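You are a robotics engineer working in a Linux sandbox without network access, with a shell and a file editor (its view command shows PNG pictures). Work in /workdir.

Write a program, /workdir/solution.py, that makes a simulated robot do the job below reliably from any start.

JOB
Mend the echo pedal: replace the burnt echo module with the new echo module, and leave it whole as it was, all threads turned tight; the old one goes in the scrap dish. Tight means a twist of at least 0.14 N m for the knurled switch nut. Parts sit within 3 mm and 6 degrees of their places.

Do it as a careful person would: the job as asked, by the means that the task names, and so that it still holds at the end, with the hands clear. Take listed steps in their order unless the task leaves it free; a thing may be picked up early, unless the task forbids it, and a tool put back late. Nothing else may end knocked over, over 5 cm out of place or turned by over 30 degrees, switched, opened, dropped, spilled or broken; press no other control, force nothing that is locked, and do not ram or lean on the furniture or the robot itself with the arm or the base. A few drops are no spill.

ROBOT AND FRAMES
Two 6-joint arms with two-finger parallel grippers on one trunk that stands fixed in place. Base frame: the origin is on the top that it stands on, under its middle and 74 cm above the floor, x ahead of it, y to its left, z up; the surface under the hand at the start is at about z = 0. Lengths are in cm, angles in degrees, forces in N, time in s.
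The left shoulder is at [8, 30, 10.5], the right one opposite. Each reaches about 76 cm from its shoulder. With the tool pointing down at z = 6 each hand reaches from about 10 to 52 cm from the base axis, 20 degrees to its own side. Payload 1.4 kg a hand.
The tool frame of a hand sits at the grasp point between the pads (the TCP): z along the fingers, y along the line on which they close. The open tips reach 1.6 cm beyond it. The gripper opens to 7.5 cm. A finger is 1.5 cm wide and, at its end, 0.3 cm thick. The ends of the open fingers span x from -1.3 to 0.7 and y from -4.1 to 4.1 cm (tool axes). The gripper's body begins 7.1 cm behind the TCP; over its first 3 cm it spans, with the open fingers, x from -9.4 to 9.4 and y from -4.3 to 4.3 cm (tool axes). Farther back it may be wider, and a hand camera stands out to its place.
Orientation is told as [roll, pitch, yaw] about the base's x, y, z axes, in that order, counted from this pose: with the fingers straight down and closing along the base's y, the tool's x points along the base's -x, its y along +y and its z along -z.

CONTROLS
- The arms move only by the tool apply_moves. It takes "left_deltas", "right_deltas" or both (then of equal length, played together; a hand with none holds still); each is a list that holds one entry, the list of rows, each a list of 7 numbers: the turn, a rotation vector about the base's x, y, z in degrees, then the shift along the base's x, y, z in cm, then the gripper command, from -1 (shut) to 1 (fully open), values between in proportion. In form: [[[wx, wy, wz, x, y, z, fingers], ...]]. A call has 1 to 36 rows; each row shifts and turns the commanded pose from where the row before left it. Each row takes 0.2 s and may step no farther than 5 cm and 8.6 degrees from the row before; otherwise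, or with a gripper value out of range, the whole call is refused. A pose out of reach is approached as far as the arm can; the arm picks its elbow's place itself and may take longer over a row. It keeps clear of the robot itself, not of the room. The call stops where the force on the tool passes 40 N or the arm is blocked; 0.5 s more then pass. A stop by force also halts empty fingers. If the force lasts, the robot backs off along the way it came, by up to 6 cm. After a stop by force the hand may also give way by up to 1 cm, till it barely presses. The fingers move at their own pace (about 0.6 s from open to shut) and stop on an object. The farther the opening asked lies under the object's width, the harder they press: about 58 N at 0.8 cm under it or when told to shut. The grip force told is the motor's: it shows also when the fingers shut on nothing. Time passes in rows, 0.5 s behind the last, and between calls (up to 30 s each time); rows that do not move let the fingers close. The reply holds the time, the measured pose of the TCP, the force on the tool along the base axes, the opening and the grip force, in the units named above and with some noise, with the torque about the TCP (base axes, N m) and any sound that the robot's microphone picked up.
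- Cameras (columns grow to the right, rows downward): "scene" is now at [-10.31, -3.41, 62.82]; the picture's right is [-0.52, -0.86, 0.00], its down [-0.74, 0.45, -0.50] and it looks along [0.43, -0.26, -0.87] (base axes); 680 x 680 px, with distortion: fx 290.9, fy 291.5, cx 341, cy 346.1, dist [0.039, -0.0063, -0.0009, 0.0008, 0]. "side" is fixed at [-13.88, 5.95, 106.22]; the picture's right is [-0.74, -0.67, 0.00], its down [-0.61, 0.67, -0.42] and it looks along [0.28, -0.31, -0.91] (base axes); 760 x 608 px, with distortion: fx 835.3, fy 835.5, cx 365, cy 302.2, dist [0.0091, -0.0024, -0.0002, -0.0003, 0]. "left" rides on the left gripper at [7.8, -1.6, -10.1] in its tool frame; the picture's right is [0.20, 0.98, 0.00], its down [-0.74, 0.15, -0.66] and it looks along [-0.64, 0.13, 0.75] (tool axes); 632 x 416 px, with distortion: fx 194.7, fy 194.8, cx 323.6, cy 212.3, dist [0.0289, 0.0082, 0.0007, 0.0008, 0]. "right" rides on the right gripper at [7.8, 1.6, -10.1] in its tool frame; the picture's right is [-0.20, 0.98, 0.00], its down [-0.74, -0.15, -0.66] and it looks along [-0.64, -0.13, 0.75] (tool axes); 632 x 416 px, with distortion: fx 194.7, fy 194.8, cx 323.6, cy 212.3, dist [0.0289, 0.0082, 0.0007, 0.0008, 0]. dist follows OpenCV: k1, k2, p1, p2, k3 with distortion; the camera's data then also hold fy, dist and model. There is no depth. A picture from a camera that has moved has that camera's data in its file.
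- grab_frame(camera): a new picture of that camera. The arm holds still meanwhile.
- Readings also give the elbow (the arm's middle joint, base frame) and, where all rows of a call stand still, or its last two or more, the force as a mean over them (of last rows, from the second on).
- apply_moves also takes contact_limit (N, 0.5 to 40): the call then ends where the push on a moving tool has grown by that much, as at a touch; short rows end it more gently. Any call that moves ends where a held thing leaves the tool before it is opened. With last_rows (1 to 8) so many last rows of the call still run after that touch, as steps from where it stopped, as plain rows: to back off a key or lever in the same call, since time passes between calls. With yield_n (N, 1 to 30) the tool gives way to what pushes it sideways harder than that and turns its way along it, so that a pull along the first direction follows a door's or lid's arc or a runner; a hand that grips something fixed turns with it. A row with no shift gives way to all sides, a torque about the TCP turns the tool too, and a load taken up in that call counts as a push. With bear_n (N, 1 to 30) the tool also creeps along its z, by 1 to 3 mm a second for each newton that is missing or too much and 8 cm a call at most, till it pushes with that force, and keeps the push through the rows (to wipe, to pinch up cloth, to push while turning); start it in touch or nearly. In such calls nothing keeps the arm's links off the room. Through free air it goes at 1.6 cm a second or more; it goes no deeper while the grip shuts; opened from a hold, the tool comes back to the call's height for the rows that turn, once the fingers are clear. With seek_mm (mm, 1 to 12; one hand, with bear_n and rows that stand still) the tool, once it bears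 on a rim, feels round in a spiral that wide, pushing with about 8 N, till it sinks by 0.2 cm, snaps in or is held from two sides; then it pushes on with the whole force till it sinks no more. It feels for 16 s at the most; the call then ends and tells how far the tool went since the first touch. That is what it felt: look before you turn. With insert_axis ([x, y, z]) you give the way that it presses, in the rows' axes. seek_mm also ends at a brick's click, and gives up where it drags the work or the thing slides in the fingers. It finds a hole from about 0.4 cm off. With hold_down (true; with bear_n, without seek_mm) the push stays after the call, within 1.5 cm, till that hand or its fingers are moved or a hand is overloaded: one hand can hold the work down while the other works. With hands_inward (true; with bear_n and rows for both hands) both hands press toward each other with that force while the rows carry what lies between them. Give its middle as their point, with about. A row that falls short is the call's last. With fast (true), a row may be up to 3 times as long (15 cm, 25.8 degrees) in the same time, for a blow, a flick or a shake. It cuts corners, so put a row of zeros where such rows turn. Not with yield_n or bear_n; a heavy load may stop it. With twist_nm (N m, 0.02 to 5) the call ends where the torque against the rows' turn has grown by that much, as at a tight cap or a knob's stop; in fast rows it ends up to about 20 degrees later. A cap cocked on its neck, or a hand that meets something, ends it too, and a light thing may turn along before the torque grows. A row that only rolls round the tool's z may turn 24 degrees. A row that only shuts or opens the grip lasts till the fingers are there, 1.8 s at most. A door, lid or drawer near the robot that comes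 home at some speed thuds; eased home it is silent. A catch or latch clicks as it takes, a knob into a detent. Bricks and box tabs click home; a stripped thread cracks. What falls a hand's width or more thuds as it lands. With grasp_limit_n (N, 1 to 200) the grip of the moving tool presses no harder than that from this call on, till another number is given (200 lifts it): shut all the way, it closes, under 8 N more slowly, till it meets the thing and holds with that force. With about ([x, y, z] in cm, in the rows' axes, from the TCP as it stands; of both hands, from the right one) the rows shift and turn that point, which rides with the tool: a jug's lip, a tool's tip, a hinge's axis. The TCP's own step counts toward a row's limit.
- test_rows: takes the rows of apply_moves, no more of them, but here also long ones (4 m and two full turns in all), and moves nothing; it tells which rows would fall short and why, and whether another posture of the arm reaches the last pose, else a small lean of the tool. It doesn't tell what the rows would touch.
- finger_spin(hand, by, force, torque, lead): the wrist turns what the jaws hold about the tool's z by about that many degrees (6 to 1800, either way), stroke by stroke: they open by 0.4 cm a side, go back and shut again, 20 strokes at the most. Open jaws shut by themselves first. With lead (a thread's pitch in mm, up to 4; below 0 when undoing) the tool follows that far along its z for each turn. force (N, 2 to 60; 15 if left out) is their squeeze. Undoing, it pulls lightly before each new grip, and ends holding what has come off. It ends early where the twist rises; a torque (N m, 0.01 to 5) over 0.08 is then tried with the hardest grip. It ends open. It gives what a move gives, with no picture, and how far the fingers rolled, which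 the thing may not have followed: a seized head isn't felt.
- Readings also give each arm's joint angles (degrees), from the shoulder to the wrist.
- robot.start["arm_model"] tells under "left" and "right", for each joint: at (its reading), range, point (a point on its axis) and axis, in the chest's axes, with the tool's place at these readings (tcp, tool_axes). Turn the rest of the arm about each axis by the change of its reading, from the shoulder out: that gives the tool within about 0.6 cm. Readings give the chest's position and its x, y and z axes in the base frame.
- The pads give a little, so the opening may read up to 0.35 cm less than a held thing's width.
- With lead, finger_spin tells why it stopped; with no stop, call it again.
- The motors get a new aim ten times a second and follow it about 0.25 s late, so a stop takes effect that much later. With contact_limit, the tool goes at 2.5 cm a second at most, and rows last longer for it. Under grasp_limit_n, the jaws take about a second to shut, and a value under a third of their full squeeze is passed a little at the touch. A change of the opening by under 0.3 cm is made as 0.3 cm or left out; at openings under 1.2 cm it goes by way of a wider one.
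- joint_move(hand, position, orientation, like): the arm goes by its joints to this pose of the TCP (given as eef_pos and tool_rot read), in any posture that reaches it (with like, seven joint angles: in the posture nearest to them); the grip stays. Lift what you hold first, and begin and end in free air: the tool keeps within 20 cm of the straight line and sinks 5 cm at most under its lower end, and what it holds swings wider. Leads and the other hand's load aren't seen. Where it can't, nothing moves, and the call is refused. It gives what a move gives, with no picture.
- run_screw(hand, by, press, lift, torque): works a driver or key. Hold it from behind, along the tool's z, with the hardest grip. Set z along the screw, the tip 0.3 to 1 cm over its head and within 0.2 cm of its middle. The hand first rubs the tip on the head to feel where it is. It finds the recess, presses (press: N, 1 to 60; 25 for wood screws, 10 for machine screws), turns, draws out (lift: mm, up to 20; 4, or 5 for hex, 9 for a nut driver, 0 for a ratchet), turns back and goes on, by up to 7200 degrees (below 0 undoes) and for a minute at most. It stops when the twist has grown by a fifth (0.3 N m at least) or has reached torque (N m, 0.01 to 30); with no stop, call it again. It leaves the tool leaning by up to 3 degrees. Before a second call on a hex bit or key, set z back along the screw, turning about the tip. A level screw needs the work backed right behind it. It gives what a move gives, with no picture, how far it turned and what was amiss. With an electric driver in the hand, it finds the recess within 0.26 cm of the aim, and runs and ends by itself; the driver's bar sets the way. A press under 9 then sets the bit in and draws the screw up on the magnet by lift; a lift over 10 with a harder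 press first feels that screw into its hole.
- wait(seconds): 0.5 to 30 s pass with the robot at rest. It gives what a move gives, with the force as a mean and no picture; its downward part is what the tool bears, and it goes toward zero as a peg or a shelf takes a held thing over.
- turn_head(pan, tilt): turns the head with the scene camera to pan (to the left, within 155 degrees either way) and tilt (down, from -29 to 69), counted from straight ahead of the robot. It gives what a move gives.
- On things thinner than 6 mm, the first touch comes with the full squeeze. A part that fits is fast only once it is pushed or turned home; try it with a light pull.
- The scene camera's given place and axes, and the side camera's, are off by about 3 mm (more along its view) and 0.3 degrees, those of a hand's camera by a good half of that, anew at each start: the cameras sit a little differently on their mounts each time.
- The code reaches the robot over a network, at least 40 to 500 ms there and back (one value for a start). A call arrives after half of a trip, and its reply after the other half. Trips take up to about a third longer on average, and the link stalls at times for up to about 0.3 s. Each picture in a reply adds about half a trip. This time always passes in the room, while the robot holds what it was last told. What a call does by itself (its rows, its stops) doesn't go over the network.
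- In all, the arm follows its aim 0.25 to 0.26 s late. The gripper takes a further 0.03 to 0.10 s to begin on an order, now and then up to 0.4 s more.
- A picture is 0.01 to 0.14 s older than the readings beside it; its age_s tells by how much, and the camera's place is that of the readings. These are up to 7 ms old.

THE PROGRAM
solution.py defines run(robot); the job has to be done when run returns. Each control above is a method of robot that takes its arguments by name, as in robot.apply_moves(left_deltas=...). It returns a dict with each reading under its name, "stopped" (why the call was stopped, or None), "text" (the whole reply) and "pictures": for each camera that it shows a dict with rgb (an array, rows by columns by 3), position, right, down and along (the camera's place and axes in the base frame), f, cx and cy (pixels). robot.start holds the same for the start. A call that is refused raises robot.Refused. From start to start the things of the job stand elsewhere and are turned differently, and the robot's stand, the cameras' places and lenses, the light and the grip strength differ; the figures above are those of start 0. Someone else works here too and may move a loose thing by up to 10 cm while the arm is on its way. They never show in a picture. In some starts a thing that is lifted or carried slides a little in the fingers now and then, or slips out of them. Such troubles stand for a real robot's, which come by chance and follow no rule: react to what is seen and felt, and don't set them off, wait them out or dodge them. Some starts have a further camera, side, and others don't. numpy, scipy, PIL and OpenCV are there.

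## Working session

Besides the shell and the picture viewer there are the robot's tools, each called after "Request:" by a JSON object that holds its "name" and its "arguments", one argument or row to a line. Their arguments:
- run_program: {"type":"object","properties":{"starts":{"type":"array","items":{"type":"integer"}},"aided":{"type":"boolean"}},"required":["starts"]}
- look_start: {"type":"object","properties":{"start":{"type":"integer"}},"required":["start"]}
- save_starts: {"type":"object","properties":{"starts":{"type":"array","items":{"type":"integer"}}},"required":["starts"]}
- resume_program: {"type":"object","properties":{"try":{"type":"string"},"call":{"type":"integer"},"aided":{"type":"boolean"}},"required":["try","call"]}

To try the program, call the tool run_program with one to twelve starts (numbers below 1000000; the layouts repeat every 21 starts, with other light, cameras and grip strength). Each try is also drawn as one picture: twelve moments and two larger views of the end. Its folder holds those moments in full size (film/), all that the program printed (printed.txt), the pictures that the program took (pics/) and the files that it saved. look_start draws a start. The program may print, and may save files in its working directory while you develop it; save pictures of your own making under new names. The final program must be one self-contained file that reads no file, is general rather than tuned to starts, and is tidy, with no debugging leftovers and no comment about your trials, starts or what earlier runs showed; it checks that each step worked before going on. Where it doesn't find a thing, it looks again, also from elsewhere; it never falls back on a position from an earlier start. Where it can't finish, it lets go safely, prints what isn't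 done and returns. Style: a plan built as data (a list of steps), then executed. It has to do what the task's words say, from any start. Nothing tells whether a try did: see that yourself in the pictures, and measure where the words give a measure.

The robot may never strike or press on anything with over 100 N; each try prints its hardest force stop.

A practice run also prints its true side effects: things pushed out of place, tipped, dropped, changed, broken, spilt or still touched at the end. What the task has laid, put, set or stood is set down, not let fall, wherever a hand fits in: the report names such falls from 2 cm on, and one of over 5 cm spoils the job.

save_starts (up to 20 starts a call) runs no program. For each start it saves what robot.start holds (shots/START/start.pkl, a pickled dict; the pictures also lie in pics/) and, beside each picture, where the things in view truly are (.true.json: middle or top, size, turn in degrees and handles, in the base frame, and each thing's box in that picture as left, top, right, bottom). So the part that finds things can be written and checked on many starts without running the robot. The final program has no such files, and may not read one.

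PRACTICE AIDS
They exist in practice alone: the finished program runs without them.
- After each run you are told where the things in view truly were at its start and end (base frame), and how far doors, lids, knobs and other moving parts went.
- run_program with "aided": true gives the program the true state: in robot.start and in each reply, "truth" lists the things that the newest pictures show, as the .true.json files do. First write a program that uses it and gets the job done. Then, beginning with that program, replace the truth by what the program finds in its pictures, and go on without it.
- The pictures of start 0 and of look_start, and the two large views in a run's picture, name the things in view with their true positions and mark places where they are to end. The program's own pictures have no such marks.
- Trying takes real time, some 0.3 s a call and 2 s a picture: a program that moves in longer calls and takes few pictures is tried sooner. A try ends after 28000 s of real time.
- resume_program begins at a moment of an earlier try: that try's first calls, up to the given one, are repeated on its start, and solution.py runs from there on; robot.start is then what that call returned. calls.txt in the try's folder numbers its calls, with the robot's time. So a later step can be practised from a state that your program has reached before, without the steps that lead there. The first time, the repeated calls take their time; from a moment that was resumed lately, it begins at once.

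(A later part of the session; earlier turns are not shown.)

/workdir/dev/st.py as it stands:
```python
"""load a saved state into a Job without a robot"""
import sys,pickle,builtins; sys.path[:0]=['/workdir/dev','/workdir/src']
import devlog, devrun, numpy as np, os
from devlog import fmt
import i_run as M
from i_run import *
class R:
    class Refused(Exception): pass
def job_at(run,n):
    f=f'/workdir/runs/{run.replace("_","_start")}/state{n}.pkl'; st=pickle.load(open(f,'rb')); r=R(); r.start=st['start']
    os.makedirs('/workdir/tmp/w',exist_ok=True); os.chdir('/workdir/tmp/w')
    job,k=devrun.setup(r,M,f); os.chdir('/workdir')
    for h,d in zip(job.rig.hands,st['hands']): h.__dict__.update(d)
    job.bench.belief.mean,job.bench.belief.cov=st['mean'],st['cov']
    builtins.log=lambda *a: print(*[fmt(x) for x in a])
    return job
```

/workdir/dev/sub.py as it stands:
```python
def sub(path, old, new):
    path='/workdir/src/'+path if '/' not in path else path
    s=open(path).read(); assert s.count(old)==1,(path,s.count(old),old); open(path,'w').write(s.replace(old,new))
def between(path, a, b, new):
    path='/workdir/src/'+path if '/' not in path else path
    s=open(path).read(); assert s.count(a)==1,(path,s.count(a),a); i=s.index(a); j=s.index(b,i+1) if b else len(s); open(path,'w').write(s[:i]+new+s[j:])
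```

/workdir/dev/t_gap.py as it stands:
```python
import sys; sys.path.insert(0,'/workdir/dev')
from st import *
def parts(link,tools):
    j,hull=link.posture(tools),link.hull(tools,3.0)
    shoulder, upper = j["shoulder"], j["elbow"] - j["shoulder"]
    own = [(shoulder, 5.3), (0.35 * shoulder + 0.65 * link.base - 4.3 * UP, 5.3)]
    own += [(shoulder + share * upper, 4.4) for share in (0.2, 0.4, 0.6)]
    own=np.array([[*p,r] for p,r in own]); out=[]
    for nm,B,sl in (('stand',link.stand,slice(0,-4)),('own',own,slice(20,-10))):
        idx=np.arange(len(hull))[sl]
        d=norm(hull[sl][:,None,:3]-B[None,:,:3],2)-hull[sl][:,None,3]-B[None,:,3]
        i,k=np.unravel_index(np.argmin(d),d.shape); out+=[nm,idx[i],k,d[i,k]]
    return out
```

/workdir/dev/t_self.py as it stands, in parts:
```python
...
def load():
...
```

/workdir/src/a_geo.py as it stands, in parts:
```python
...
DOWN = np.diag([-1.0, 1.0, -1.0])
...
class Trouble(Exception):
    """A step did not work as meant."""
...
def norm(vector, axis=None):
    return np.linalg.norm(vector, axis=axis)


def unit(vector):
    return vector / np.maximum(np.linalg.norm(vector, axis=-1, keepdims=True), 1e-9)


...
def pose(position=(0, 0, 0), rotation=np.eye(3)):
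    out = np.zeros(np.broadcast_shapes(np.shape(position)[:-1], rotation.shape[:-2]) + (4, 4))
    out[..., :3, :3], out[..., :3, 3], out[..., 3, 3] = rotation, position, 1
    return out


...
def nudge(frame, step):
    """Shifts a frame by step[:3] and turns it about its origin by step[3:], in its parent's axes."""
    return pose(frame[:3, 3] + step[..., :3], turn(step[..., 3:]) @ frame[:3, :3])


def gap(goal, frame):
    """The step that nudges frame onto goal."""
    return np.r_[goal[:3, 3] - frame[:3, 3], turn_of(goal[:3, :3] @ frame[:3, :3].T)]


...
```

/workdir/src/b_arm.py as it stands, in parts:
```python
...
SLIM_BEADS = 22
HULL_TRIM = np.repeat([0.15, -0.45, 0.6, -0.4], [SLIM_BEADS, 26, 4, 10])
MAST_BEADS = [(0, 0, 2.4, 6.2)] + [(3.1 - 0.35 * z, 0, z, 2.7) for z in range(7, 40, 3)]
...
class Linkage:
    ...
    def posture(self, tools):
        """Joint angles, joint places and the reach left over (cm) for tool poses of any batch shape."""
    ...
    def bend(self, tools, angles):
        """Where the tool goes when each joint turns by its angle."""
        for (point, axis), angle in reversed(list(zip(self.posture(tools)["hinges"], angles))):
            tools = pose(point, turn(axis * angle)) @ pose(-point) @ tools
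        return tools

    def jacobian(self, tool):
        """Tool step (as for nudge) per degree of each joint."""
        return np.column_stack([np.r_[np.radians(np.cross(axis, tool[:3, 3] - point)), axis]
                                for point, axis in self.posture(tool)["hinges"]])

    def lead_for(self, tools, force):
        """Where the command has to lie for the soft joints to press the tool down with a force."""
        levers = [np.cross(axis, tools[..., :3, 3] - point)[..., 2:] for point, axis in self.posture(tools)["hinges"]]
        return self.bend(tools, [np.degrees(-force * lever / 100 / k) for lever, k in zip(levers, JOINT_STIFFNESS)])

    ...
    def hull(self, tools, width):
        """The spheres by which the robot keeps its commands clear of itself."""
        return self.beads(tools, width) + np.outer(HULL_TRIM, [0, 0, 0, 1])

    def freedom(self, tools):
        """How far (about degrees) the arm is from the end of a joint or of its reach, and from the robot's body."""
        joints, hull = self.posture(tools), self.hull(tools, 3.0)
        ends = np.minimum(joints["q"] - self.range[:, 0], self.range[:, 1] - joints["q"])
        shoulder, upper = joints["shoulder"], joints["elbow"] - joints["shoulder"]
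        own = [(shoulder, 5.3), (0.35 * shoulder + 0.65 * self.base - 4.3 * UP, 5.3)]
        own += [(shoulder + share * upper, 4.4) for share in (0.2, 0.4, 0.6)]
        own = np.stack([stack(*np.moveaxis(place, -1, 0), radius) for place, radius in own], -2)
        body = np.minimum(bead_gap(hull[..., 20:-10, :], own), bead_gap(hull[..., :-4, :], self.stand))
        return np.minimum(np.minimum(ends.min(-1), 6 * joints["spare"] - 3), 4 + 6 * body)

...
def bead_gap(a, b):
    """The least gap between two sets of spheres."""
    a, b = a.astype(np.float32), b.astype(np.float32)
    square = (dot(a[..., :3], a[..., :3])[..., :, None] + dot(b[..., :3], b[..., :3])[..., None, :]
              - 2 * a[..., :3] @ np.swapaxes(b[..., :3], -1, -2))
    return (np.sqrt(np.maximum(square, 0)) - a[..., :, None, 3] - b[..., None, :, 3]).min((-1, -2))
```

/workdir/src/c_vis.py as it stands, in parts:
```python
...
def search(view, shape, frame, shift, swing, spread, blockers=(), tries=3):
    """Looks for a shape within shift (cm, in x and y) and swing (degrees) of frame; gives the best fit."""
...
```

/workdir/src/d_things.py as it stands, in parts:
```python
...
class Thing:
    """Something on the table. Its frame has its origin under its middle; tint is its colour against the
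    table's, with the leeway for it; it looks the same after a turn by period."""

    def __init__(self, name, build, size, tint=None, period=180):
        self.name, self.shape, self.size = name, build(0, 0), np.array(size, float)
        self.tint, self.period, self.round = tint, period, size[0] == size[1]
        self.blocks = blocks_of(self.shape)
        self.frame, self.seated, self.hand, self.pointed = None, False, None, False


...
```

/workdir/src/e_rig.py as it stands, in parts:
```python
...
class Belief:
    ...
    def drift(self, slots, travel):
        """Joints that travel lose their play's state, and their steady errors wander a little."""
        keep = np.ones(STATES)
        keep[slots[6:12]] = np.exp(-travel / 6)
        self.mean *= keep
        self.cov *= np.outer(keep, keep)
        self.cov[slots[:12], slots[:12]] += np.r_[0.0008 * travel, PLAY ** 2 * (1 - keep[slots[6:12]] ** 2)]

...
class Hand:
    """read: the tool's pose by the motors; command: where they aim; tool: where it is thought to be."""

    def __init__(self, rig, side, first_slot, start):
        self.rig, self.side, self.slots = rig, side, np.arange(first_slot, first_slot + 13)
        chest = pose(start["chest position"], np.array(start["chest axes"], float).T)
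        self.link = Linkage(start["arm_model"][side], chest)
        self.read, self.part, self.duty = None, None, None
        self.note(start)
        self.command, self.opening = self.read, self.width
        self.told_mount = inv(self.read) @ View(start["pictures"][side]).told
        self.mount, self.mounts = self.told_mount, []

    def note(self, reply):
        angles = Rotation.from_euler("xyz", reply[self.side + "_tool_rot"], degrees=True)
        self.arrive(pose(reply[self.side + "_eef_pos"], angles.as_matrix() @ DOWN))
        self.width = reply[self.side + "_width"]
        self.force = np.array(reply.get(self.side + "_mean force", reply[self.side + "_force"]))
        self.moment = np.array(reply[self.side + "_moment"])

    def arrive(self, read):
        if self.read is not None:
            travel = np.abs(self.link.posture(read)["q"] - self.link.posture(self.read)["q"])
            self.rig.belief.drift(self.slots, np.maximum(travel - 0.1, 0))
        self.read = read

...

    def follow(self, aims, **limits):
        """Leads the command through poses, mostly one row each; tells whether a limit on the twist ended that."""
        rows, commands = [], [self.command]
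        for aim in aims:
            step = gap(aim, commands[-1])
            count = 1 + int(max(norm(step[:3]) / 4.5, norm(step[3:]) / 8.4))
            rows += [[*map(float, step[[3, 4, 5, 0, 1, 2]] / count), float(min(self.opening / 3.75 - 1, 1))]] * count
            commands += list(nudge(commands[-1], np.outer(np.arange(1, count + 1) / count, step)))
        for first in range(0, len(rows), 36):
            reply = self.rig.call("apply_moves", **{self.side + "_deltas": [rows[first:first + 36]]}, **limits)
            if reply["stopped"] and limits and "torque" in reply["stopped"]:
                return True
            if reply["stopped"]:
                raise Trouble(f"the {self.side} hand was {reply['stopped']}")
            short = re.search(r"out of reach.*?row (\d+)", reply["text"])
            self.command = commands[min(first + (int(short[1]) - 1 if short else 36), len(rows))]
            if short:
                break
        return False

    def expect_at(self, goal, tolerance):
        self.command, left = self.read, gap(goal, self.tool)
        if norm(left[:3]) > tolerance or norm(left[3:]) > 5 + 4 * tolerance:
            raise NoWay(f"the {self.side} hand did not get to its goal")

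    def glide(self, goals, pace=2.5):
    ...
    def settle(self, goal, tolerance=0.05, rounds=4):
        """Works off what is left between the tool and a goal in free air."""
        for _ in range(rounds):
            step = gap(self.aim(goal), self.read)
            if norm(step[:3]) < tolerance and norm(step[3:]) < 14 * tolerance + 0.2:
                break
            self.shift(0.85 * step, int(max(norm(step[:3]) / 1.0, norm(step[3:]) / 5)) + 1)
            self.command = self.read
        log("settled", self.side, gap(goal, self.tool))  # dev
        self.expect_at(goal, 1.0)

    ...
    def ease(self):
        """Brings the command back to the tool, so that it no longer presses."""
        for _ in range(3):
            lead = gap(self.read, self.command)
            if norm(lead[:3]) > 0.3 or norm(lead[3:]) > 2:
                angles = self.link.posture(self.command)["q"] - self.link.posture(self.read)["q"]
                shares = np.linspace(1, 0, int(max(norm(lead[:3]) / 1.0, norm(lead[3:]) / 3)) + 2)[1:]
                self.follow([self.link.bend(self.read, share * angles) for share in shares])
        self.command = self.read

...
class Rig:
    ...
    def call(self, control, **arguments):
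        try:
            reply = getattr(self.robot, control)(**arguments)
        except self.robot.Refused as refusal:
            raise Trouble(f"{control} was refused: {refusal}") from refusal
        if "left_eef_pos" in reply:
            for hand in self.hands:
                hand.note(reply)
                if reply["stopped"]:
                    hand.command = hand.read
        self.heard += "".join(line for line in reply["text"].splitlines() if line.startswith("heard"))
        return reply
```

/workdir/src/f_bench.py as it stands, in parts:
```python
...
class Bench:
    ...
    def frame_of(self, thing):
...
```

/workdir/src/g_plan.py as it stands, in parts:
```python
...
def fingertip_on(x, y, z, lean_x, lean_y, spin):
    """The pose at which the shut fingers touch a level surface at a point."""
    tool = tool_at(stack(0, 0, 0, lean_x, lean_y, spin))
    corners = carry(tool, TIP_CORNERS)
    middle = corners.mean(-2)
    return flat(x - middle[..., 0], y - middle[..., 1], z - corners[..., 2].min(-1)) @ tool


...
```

```bash
cd /workdir; python - <<'E'
import sys; sys.path.insert(0,'/workdir/dev')
from t_gap import *
job=job_at('041_14',393); L=job.rig.hands[0]; R=job.rig.hands[1]
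print(fmt(R.read[:3,3]),fmt(R.link.posture(R.read)['q']))
for h in [(-1.10,-1.06,7.39,-23.39,-64.77),(-0.94,-1.04,11.75,-34.83,-82.10),(-1.21,-1.08,6.09,-24.89,-68.55)]:
    hold=job.frame_of(job.pedal)@fingertip_on(h[0],h[1],BOARD_Z,*h[2:]); a=L.aim(hold); print(fmt(gap(hold,a)))
    for f in (0,3,5.5,8):
        t=L.link.lead_for(a,f); H=L.link.hull(t,0.); O=R.link.hull(R.read,3.)
        print('  ',f,fmt(parts(L.link,t)),'other arm',fmt(bead_gap(H,O)),'cam',fmt(H[48:51,:3].ravel()),'b30',fmt(H[30]))
print(L.link.stand)
E
cat dev/t_self3.py | head -60
```

```text
[19.89 -46.26 15.30] [-48.47 -6.15 103.56 78.96 -0.92 -1.26]
[-0.16 0.23 -0.35 3.26 -4.87 -2.37]
   0 (stand 30 21 3.07 own 50 4 22.44) other arm 3.37 cam [13.72 -21.62 21.54 13.30 -18.80 20.20 12.41 -12.87 25.56] b30 [9.85 -19.92 10.16 1.25]
   3 (stand 30 21 2.07 own 50 4 22.34) other arm 3.70 cam [13.72 -21.59 19.99 13.29 -18.70 18.81 12.44 -13.07 24.49] b30 [9.62 -19.29 8.81 1.25]
   5.5 (stand 30 21 1.43 own 50 4 22.26) other arm 3.50 cam [13.71 -21.52 18.71 13.27 -18.58 17.67 12.46 -13.21 23.60] b30 [9.43 -18.74 7.72 1.25]
   8 (stand 30 21 1.01 own 50 4 22.19) other arm 3.47 cam [13.69 -21.41 17.44 13.24 -18.43 16.54 12.48 -13.33 22.71] b30 [9.23 -18.16 6.66 1.25]
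[-0.29 0.23 -0.31 3.35 -4.99 -1.31]
   0 (stand 30 21 2.24 own 50 4 19.17) other arm 6.05 cam [11.06 -17.43 19.88 10.79 -14.90 18.02 10.06 -8.03 22.13] b30 [8.77 -16.74 7.32 1.25]
   3 (stand 31 21 1.66 own 50 4 19.04) other arm 6.06 cam [11.05 -17.30 18.26 10.77 -14.65 16.59 10.07 -8.08 21.17] b30 [8.48 -15.77 5.84 1.25]
   5.5 (stand 32 21 1.22 own 50 4 18.93) other arm 6.16 cam [11.03 -17.14 16.93 10.74 -14.40 15.41 10.07 -8.10 20.37] b30 [8.24 -14.92 4.68 1.25]
   8 (stand 32 21 0.71 own 50 4 18.83) other arm 6.43 cam [11.01 -16.93 15.61 10.71 -14.10 14.25 10.07 -8.11 19.57] b30 [7.99 -14.03 3.57 1.25]
[-0.15 0.22 -0.38 3.22 -4.89 -2.23]
   0 (stand 30 21 3.25 own 50 4 21.84) other arm 4.16 cam [13.80 -20.67 21.55 13.37 -17.89 20.13 12.44 -11.81 25.32] b30 [9.76 -19.02 10.05 1.25]
   3 (stand 30 21 2.40 own 50 4 21.74) other arm 4.51 cam [13.79 -20.61 19.99 13.35 -17.76 18.73 12.47 -11.99 24.27] b30 [9.53 -18.34 8.70 1.25]
   5.5 (stand 30 21 1.92 own 50 4 21.66) other arm 4.35 cam [13.78 -20.53 18.70 13.33 -17.61 17.59 12.49 -12.12 23.39] b30 [9.34 -17.74 7.61 1.25]
   8 (stand 31 21 1.66 own 50 4 21.57) other arm 4.34 cam [13.76 -20.40 17.42 13.31 -17.44 16.45 12.50 -12.22 22.52] b30 [9.13 -17.11 6.55 1.25]
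[[  0.     0.     2.4    6.2 ]
 [  0.65   0.     7.     2.7 ]
 [ -0.4    0.    10.     2.7 ]
 [ -1.45   0.    13.     2.7 ]
 [ -2.5    0.    16.     2.7 ]
 [ -3.55   0.    19.     2.7 ]
 [ -4.6    0.    22.     2.7 ]
 [ -5.65   0.    25.     2.7 ]
 [ -6.7    0.    28.     2.7 ]
 [ -7.75   0.    31.     2.7 ]
 [ -8.8    0.    34.     2.7 ]
 [ -9.85   0.    37.     2.7 ]
 [  6.4   22.38   3.     4.  ]
 [  6.4   26.18   3.     4.  ]
 [  6.4   29.98   3.     4.  ]
 [  6.4   33.78   3.     4.  ]
 [  6.4   37.58   3.     4.  ]
 [  6.4  -37.58   3.     4.  ]
 [  6.4  -33.78   3.     4.  ]
 [  6.4  -29.98   3.     4.  ]
 [  6.4  -26.18   3.     4.  ]
 [  6.4  -22.38   3.     4.  ]]
from t_self import *
D=load(); h=[];f=[]
for d in D:
    l=d['link']; ob=d['olink'].hull(d['other'],d['other_width'])
    def g(t): return ((l.freedom(t)-4)/6, bead_gap(l.hull(t,d['width']),ob))
    f.append(g(d['free']))
    if d['hit'] is not None: h.append(g(d['hit']))
h=np.array(h); f=np.array(f); k=h.argmin(1)
for c in (0,1): print('hit',np.percentile(h[k==c,c],[0,10,50,90,97,100]).round(2),'free',np.percentile(f[:,c],[0,3,10]).round(2))
```

```bash
cd /workdir; cat dev/t_self.py | head -30; cd dev; python - <<'E'
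from t_self import *
D=load(); print(len(D))
for d in D:
    l=d['link']
    for key in ('free','hit'):
        t=d[key]
        if t is None: continue
        H=l.hull(t,d['width'])[:-4]
        S=l.stand; dd=norm(H[:,None,:3]-S[None,:,:3],2)-H[:,None,3]-S[None,:,3]
        i,k=np.unravel_index(np.argmin(dd),dd.shape)
        if key=='hit' and k in (12,16,17,21) and dd[i,k]<2.5:
            v=H[i,:3]-S[k,:3]; v[1]*=-np.sign(S[k,1])*(1 if k in(12,21) else -1)
            print(key,i,k,round(dd[i,k],2),unit(v).round(2),round((l.freedom(t)-4)/6,2))
E
```

```text
import sys,pickle,re,glob,collections; sys.path.insert(0,'/workdir/dev'); import devlog
from i_run import *
def ends(l,t):
    j=l.posture(t); return np.minimum(np.minimum(j['q']-l.range[:,0],l.range[:,1]-j['q']).min(-1),6*j['spare']-3)
def load():
    out=[]
    for f in glob.glob('/workdir/runs/*/probe.pkl'):
        P=pickle.load(open(f,'rb')); st=P['start']; chest=pose(st["chest position"],np.array(st["chest axes"],float).T)
        L={s:Linkage(st['arm_model'][s],chest) for s in ('left','right')}
        for d in P['data']:
            m=re.search(r'fall short: row ([\d, ]+) \(row \d+: ([^;]*)',d['text']); bad=[int(x) for x in m[1].split(',')] if m else []
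            l=L[d['side']]; o=L['right' if d['side']=='left' else 'left']; n=len(d['aims'])
            if 5 in bad or 6 in bad or ends(l,d['aims'][4:]).min()<1: continue
            k=min([b for b in bad if b>6],default=n+1)
            out.append(dict(link=l,olink=o,free=d['aims'][k-2],hit=d['aims'][k-1] if k<=n else None,why=m[2] if m and bad[0]==k else '?',start=f,**d))
    return out
if __name__=='__main__':
    D=load(); print(len(D),collections.Counter((d['why'],d['hit'] is None,d['arm']) for d in D))
    print(D[0]['link'].base,D[0]['link'].range,D[0]['link'].beads(D[0]['free'],0.0).shape)
    rows=[]
    for d in D:
        if d['hit'] is None: continue
        l=d['link']; t=d['free']; b=l.beads(t,d['width']); j=l.posture(t); ob=d['olink'].beads(d['other'],d['other_width'])
        def near(a,c):
            g=norm(a[:,None,:3]-c[None,:,:3],-1)-a[:,None,3]-c[None,:,3]; i=np.unravel_index(g.argmin(),g.shape); return round(g.min(),1),int(i[0]),int(i[1])
        own=stack(*np.linspace(j['shoulder'],j['elbow'],11).T,4.5); base=np.array([(*l.base[:2],z,4.5) for z in (0,2,4,6,8,10)])
        mast=np.array([(0,0,z,4.5) for z in range(0,45,2)]); obase=base*[1,-1,1,1]
        r=dict(own=near(b[:-10],own),base=near(b[:-10],base),mast=near(b,mast),obase=near(b,obase),other=near(b,ob),fore=near(b[:44],b[-10:-4]))
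        k=min([k for k in r if k!='fore'],key=lambda k:r[k][0]); rows.append((d['why'][-10:],k,r[k],r['fore']))
    for key in sorted({r[:2] for r in rows}):
558
hit 45 12 0.9 [ 0.15 -0.11  0.98] -1.13
hit 25 16 0.05 [0.72 0.53 0.44] -1.12
hit 39 16 2.02 [ 0.74 -0.14  0.66] -0.54
hit 25 16 -0.41 [-0.08  0.98 -0.16] -1.3
hit 21 16 -1.05 [0.03 0.96 0.28] -2.49
hit 1 16 -0.46 [-0.3   0.15  0.94] -0.74
hit 21 21 0.42 [0.98 0.09 0.19] -0.51
hit 17 21 1.48 [0.8  0.6  0.08] 0.29
hit 41 16 -0.32 [0.36 0.91 0.2 ] -0.32
hit 16 12 -0.33 [0.08 0.97 0.24] -1.44
hit 1 12 1.57 [ 0.5  -0.18  0.84] -0.75
hit 24 12 -0.05 [0.38 0.87 0.31] -0.63
hit 1 21 0.29 [0.85 0.05 0.52] 0.42
hit 41 16 0.27 [-0.71  0.71  0.04] -0.25
hit 45 16 0.58 [-0.02 -0.09  1.  ] -0.9
hit 21 21 1.13 [0.99 0.15 0.08] 0.56
hit 35 16 0.19 [0.07 0.85 0.52] 0.19
hit 32 21 0.43 [0.64 0.63 0.44] 0.43
hit 16 16 0.19 [-0.77  0.46 -0.45] -0.21
hit 4 12 1.32 [0.82 0.49 0.27] -0.74
hit 14 16 -0.51 [0.73 0.21 0.65] -1.45
hit 25 16 -0.92 [ 0.16  0.98 -0.11] -1.68
hit 45 16 -2.37 [ 0.79 -0.11 -0.6 ] -2.37
hit 39 21 0.83 [0.14 0.72 0.68] -0.38
hit 17 16 -0.71 [ 0.58  0.1  -0.81] -0.87
hit 2 16 -0.26 [0.62 0.27 0.73] -0.4
hit 16 16 2.48 [-0.38  0.78  0.5 ] -1.61
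hit 0 21 0.82 [0.57 0.2  0.8 ] 0.67
hit 3 16 -1.37 [-0.08  0.04  1.  ] -1.46
hit 41 16 -0.04 [ 0.   -0.97  0.23] -0.04
hit 0 16 -0.12 [ 0.33 -0.69  0.64] -1.04
hit 1 16 -0.32 [-0.55 -0.53  0.65] -1.29
hit 30 12 2.01 [-0.68 -0.12  0.72] 1.48
hit 20 17 -0.24 [ 0.52 -0.08  0.85] -0.24
hit 16 12 -0.82 [-0.63 -0.56 -0.54] -1.6
hit 2 16 -0.62 [ 0.38 -0.73  0.57] -1.59
hit 0 16 -1.03 [ 0.87 -0.49  0.08] -1.56
hit 39 16 -0.54 [ 0.95  0.29 -0.13] -0.65
hit 25 12 -0.67 [ 0.89 -0.45  0.1 ] -1.7
hit 17 17 -0.33 [-0.54 -0.84 -0.04] -1.8
hit 2 16 1.15 [0.91 0.15 0.39] -0.68
hit 25 12 -0.62 [ 0.95 -0.29  0.07] -1.81
hit 24 16 0.19 [ 0.87 -0.48  0.13] 0.1
hit 1 16 -1.42 [-0.09 -0.29  0.95] -1.23
hit 30 17 0.82 [ 0.02 -0.62  0.78] 0.82
hit 39 17 1.06 [-0.4  -0.85  0.35] 0.42
hit 45 16 0.0 [0.07 0.05 1.  ] 0.0
hit 31 12 1.69 [-0.01 -0.26  0.96] -0.48
hit 39 16 0.29 [ 0.37 -0.26  0.89] -0.64
hit 20 16 1.87 [ 0.43 -0.47  0.77] -1.05
hit 24 12 -0.03 [-0.56 -0.67  0.49] -1.29
hit 17 17 -0.31 [-0.41 -0.91 -0.08] -1.78
hit 31 16 0.16 [ 0.74 -0.38  0.56] 0.16
hit 0 16 1.52 [0.71 0.23 0.66] -1.55
hit 32 16 1.99 [0.53 0.16 0.83] -1.43
hit 0 12 -1.06 [ 0.66 -0.74  0.07] -1.61
hit 45 16 -1.02 [ 0.   -0.54  0.84] -1.02
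hit 30 21 1.41 [0.5  0.65 0.58] 1.41
hit 16 12 0.15 [-0.23  0.95  0.2 ] -1.06
hit 16 12 0.16 [ 0.99  0.11 -0.06] -0.53
hit 48 21 -0.85 [-0.14  0.59  0.8 ] -0.85
hit 41 12 1.17 [ 0.92 -0.05  0.39] 0.31
hit 20 16 0.35 [ 0.9  -0.17  0.39] -0.72
hit 39 12 0.26 [0.62 0.6  0.51] -1.11
hit 30 12 0.12 [0.83 0.39 0.4 ] 0.12
hit 45 12 -0.38 [0.6  0.63 0.5 ] -0.38
hit 33 12 -0.0 [0.05 0.44 0.89] -0.86
hit 1 16 1.87 [0.53 0.18 0.83] -0.93
hit 10 16 0.07 [0.92 0.18 0.36] -1.32
hit 20 16 0.92 [0.84 0.08 0.54] -1.63
hit 1 16 -0.48 [-0.74  0.67  0.08] -1.95
hit 29 21 1.55 [-0.01  0.9   0.43] 1.64
hit 24 16 -0.06 [0.73 0.54 0.42] -1.23
hit 41 12 0.15 [0.72 0.63 0.28] -0.26
hit 16 16 0.11 [-0.56  0.52 -0.65] -0.35
hit 45 21 -0.25 [-0.36  0.74  0.56] -0.25
hit 38 16 -0.01 [0.86 0.25 0.44] -0.01
hit 21 12 0.92 [0.06 0.79 0.6 ] -0.68
hit 16 16 -0.43 [0.79 0.54 0.29] -1.55
hit 0 21 1.96 [0.21 0.08 0.97] 1.13
hit 2 16 2.45 [-0.57  0.64  0.52] -1.46
hit 25 21 0.33 [0.94 0.31 0.15] 0.17
hit 24 16 -0.64 [0.94 0.25 0.24] -1.79
hit 45 12 0.18 [ 0.14 -0.14  0.98] -1.12
hit 29 21 0.58 [0.59 0.5  0.63] -0.07
hit 20 12 1.21 [-0.28  0.67  0.69] -1.0
hit 11 16 0.13 [-0.1   0.75  0.65] -1.3
hit 41 16 0.86 [-0.65  0.64  0.41] 0.24
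hit 0 16 1.04 [ 0.77 -0.06  0.64] -0.49
hit 11 17 -1.09 [ 0.13 -0.99 -0.04] -2.56
hit 45 12 1.27 [0.58 0.26 0.77] -0.84
hit 24 12 0.33 [0.96 0.11 0.26] -0.28
hit 45 16 0.97 [-0.1   0.16  0.98] -1.61
hit 21 17 0.4 [ 0.61 -0.73  0.32] -0.09
hit 25 16 0.33 [ 0.75 -0.64  0.16] -0.44
hit 0 12 2.4 [-0.29 -0.64  0.72] -0.06
hit 17 12 -0.2 [ 0.04 -0.95 -0.32] -1.1
hit 11 12 1.25 [ 0.9  -0.23  0.36] -0.45
hit 45 16 -0.0 [-0.73 -0.52  0.43] -0.0
hit 39 12 0.21 [-0.27 -0.78  0.57] 0.21
hit 1 16 -0.65 [ 0.48 -0.87  0.12] -1.93
hit 0 17 -0.01 [ 0.76 -0.41  0.5 ] 0.11
hit 41 16 -0.19 [ 0.95 -0.24  0.18] -1.33
hit 0 16 -0.74 [-0.01 -0.99  0.12] -1.82
hit 24 16 -0.25 [ 0.87 -0.49  0.09] -1.32
hit 45 16 -0.25 [ 0.72 -0.44  0.53] -0.25
hit 14 16 1.6 [ 0.62 -0.52  0.59] -1.23
hit 45 16 -0.55 [0.11 0.08 0.99] -0.55
hit 24 12 0.49 [-0.63 -0.73  0.27] -0.4
hit 32 16 1.79 [ 0.55 -0.13  0.82] -0.83
hit 10 16 -1.04 [ 0.23 -0.97 -0.05] -2.32
hit 17 12 0.32 [ 0.16 -0.98 -0.15] -1.46
hit 32 16 0.02 [-0.16 -0.44  0.88] 0.02
hit 0 17 -0.17 [ 0.71 -0.5   0.49] -0.45
hit 35 16 -0.02 [0.99 0.15 0.02] -0.74
hit 10 12 -0.61 [ 0.95  0.02 -0.32] -0.76
hit 21 17 -0.11 [ 0.63 -0.77  0.09] -0.85
hit 0 17 -0.11 [ 0.76 -0.43  0.49] 0.08
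hit 39 12 0.34 [0.99 0.05 0.15] -0.37
hit 13 17 -0.68 [-0.02 -1.    0.07] -2.11
hit 15 12 -1.44 [ 0.85 -0.48 -0.23] -2.89
hit 25 16 -0.27 [ 0.77 -0.63  0.1 ] -1.04
hit 17 12 -0.82 [ 0.9  -0.36 -0.25] -2.17
```

```bash
cd /workdir/dev; python - <<'E'
from t_self import *
import b_arm
D=load()
base=b_arm.HULL_TRIM.copy()
def ev():
    h=[];f=[]
    for d in D:
        l=d['link']; ob=d['olink'].hull(d['other'],d['other_width'])
        def g(t): return ((l.freedom(t)-4)/6, bead_gap(l.hull(t,d['width']),ob))
        f.append(g(d['free']))
        if d['hit'] is not None: h.append(g(d['hit']))
    h=np.array(h); f=np.array(f); k=h.argmin(1)
    return [('hit',np.percentile(h[k==c,c],[10,50,90,97,100]).round(2),'free',np.percentile(f[:,c],[0,3,10]).round(2)) for c in (0,1)]
for extra in (0,0.45,0.9,1.3):
    b_arm.HULL_TRIM[:]=base; b_arm.HULL_TRIM[28:33]+=extra; print(extra,fmt(ev()))
E
```

```text
0 ((hit [-1.80 -0.83 0.07 0.51 1.64] free [-2.45 -1.44 -0.87]) (hit [-2.44 -1.35 -0.46 -0.12 0.63] free [-3.14 -1.87 -1.43]))
0.45 ((hit [-1.81 -0.91 0.00 0.36 1.19] free [-2.45 -1.47 -0.89]) (hit [-2.51 -1.42 -0.48 -0.15 0.63] free [-3.14 -2.13 -1.57]))
0.9 ((hit [-1.93 -0.99 -0.08 0.29 0.74] free [-2.45 -1.60 -1.02]) (hit [-2.69 -1.52 -0.54 -0.16 0.63] free [-3.46 -2.49 -1.85]))
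1.3 ((hit [-2.17 -1.07 -0.09 0.24 0.61] free [-2.45 -1.73 -1.13]) (hit [-2.94 -1.59 -0.56 -0.16 0.63] free [-4.26 -2.94 -2.20]))
```

```bash
cd /workdir; python - <<'E'
import pickle,numpy as np
r=np.array([[*pickle.load(open(f'shots/{n}/start.pkl','rb'))[s+'_tool_rot']] for n in range(40) for s in('left','right')])
print(r.mean(0),r.std(0),r.min(0),r.max(0))
E
cat dev/sub.py; grep -h "stopped in" runs/04*/out.txt runs/039*/out.txt | grep '!!' | cut -c1-330 | sed -E 's/^[0-9]+ +//' | sort | uniq -c | sort -rn | head -8
```

```text
[6.9388939e-19 1.5000000e+00 4.1250000e-02] [0.26832816 0.40743098 0.19601897] [-0.4  1.  -0.3] [0.5 2.7 1.2]
def sub(path, old, new):
    path='/workdir/src/'+path if '/' not in path else path
    s=open(path).read(); assert s.count(old)==1,(path,s.count(old),old); open(path,'w').write(s.replace(old,new))
def between(path, a, b, new):
    path='/workdir/src/'+path if '/' not in path else path
    s=open(path).read(); assert s.count(a)==1,(path,s.count(a),a); i=s.index(a); j=s.index(b,i+1) if b else len(s); open(path,'w').write(s[:i]+new+s[j:])
      4 !! apply_moves (stopped in row 3 (right hand): the torque grew by the amount asked; the commanded pose is now the measured one)
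      2 !! apply_moves (stopped in row 22 (right hand): the torque grew by the amount asked; the commanded pose is now the measured one)
      1 !! apply_moves (stopped in row 9 (right hand): the torque grew by the amount asked; the commanded pose is now the measured one)
      1 !! apply_moves (stopped in row 7 (left hand): the torque grew by the amount asked; the commanded pose is now the measured one)
      1 !! apply_moves (stopped in row 6 (right hand): the torque grew by the amount asked; the commanded pose is now the measured one)
      1 !! apply_moves (stopped in row 4 (right hand): the torque grew by the amount asked; the commanded pose is now the measured one)
      1 !! apply_moves (stopped in row 4 (right hand): the force on the tool passed its limit at 48 N (the readings are from after the stop); the commanded pose is now the measured one)
      1 !! apply_moves (stopped in row 4 (right hand): the force on the tool passed its limit at 47 N (the readings are from after the stop); the commanded pose is now the measured one)
```

```bash
cd /workdir; cp -r src tmp/src_041; python - <<'E'
import sys; sys.path.insert(0,'dev')
from sub import *
# ---- arm
sub('b_arm.py','HULL_TRIM = np.repeat([0.15, -0.45, 0.6, -0.4], [SLIM_BEADS, 26, 4, 10])','HULL_TRIM = np.repeat([0.15, -0.45, 0.5, -0.45, 0.6, -0.4], [SLIM_BEADS, 6, 5, 15, 4, 10])')
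sub('b_arm.py','6 * joints["spare"] - 3), 4 + 6 * body)','6 * joints["spare"] - 3), 6 * body)')
sub('b_arm.py','''    def jacobian(self, tool):''','''    def angles_to(self, goal, tool):
        """The turns of the joints that bend one pose into another."""
        return self.posture(goal)["q"] - self.posture(tool)["q"]

    def jacobian(self, tool):''')
# ---- rig
sub('e_rig.py','''    """read: the tool's pose by the motors; command: where they aim; tool: where it is thought to be."""''',
'''    """read: the tool's pose by the motors; sent: where they aim; command: the same without the lead that sag and
    friction take up; tool: where it is thought to be; snags: poses at which the present step has gone wrong."""''')
sub('e_rig.py','''        self.read, self.part, self.duty = None, None, None
        self.note(start)
        self.command, self.opening = self.read, self.width
''','''        self.read, self.part, self.duty, self.snags = None, None, None, []
        self.note(start)
        self.command, self.sent, self.opening = self.read, pose(self.read[:3, 3], DOWN), self.width
''')
sub('e_rig.py','''            travel = np.abs(self.link.posture(read)["q"] - self.link.posture(self.read)["q"])
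            self.rig.belief.drift(self.slots, np.maximum(travel - 0.1, 0))
''','''            self.rig.belief.drift(self.slots, np.maximum(np.abs(self.link.angles_to(read, self.read)) - 0.1, 0))
''')
between('e_rig.py','    def follow(self, aims','    def expect_at','''    def follow(self, aims, **limits):
        """Leads the command through poses, mostly one row each; tells if "twist" or "reach" ended that early."""
        lead, rows, sent = self.link.angles_to(self.sent, self.command), [], [self.sent]
        for aim in self.link.bend(np.array(aims), lead):
            step = gap(aim, sent[-1])
            count = 1 + int(max(norm(step[:3]) / 4.5, norm(step[3:]) / 8.4))
            rows += [[*map(float, step[[3, 4, 5, 0, 1, 2]] / count), float(min(self.opening / 3.75 - 1, 1))]] * count
            sent += list(nudge(sent[-1], np.outer(np.arange(1, count + 1) / count, step)))
        for first in range(0, len(rows), 36):
            reply = self.rig.call("apply_moves", **{self.side + "_deltas": [rows[first:first + 36]]}, **limits)
            if reply["stopped"] and limits and "torque" in reply["stopped"]:
                return "twist"
            if reply["stopped"]:
                raise Trouble(f"the {self.side} hand was {reply['stopped']}")
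            short = re.search(r"out of reach.*?row (\\d+).*?short by ([\\d.]+) cm and ([\\d.]+)", reply["text"])
            last = min(first + (int(short[1]) if short else 36), len(rows))
            back = gap(sent[last - 1], sent[last])
            share = min((float(short[2]) + float(short[3]) / 3) / (norm(back[:3]) + norm(back[3:]) / 3 + 0.01), 1) if short else 0
            self.sent = nudge(sent[last], share * back)
            self.command = self.link.bend(self.sent, -lead)
            if short:
                return "reach"
        return None

''')
sub('e_rig.py','''            share = min((float(short[2]) + float(short[3]) / 3) / (norm(back[:3]) + norm(back[3:]) / 3 + 0.01), 1) if short else 0
            self.sent = nudge(sent[last], share * back)
''','''            lack = float(short[2]) + float(short[3]) / 3 if short else 0.0
            self.sent = nudge(sent[last], back * min(lack / (norm(back[:3]) + norm(back[3:]) / 3 + 0.01), 1))
''')
sub('e_rig.py','''                angles = self.link.posture(self.command)["q"] - self.link.posture(self.read)["q"]
''','''                angles = self.link.angles_to(self.command, self.read)
''')
sub('e_rig.py','''        log("settled", self.side, gap(goal, self.tool))  # dev
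''','''        log("settled", self.side, gap(goal, self.tool), "lag", self.link.angles_to(self.sent, self.read))  # dev
''')
sub('e_rig.py','''                    hand.command = hand.read
''','''                    hand.command = hand.sent = hand.read
''')
# ---- things
sub('d_things.py','''table's, with the leeway for it; it looks the same after a turn by period."""''','''table's, with the leeway for it; it looks the same after a turn by period; heading is its yaw, roughly."""''')
sub('d_things.py','''        self.frame, self.seated, self.hand, self.pointed = None, False, None, False
''','''        self.frame, self.heading, self.seated, self.hand, self.pointed = None, None, False, None, False
''')
E
grep -n "period" src/*.py
```

```text
src/a_geo.py:39:def wrap(angle, period=360.0):
src/a_geo.py:40:    return (angle + period / 2) % period - period / 2
src/d_things.py:83:    table's, with the leeway for it; it looks the same after a turn by period; heading is its yaw, roughly."""
src/d_things.py:85:    def __init__(self, name, build, size, tint=None, period=180):
src/d_things.py:87:        self.tint, self.period, self.round = tint, period, size[0] == size[1]
src/d_things.py:116:    def __init__(self, name, build, size, tint, period, seat, clear, pinch, spans):
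src/d_things.py:117:        super().__init__(name, build, size, tint, period)
src/d_things.py:130:        super().__init__("pedal", cover_shape, (16, 5.8, COVER_Z), period=360)
src/f_bench.py:139:            for yaw in [yaw] if thing.round else np.arange(yaw, yaw + thing.period, step):
src/f_bench.py:151:            self.put(thing, frame @ flat(yaw=180 * (thing.period == 180 and abs(wrap(heading)) > 90)))
src/g_plan.py:212:            return frames, own + (wrap(yaw - tool_yaw - yaw_of(next_place), part.period or 1) / 90) ** 2
```

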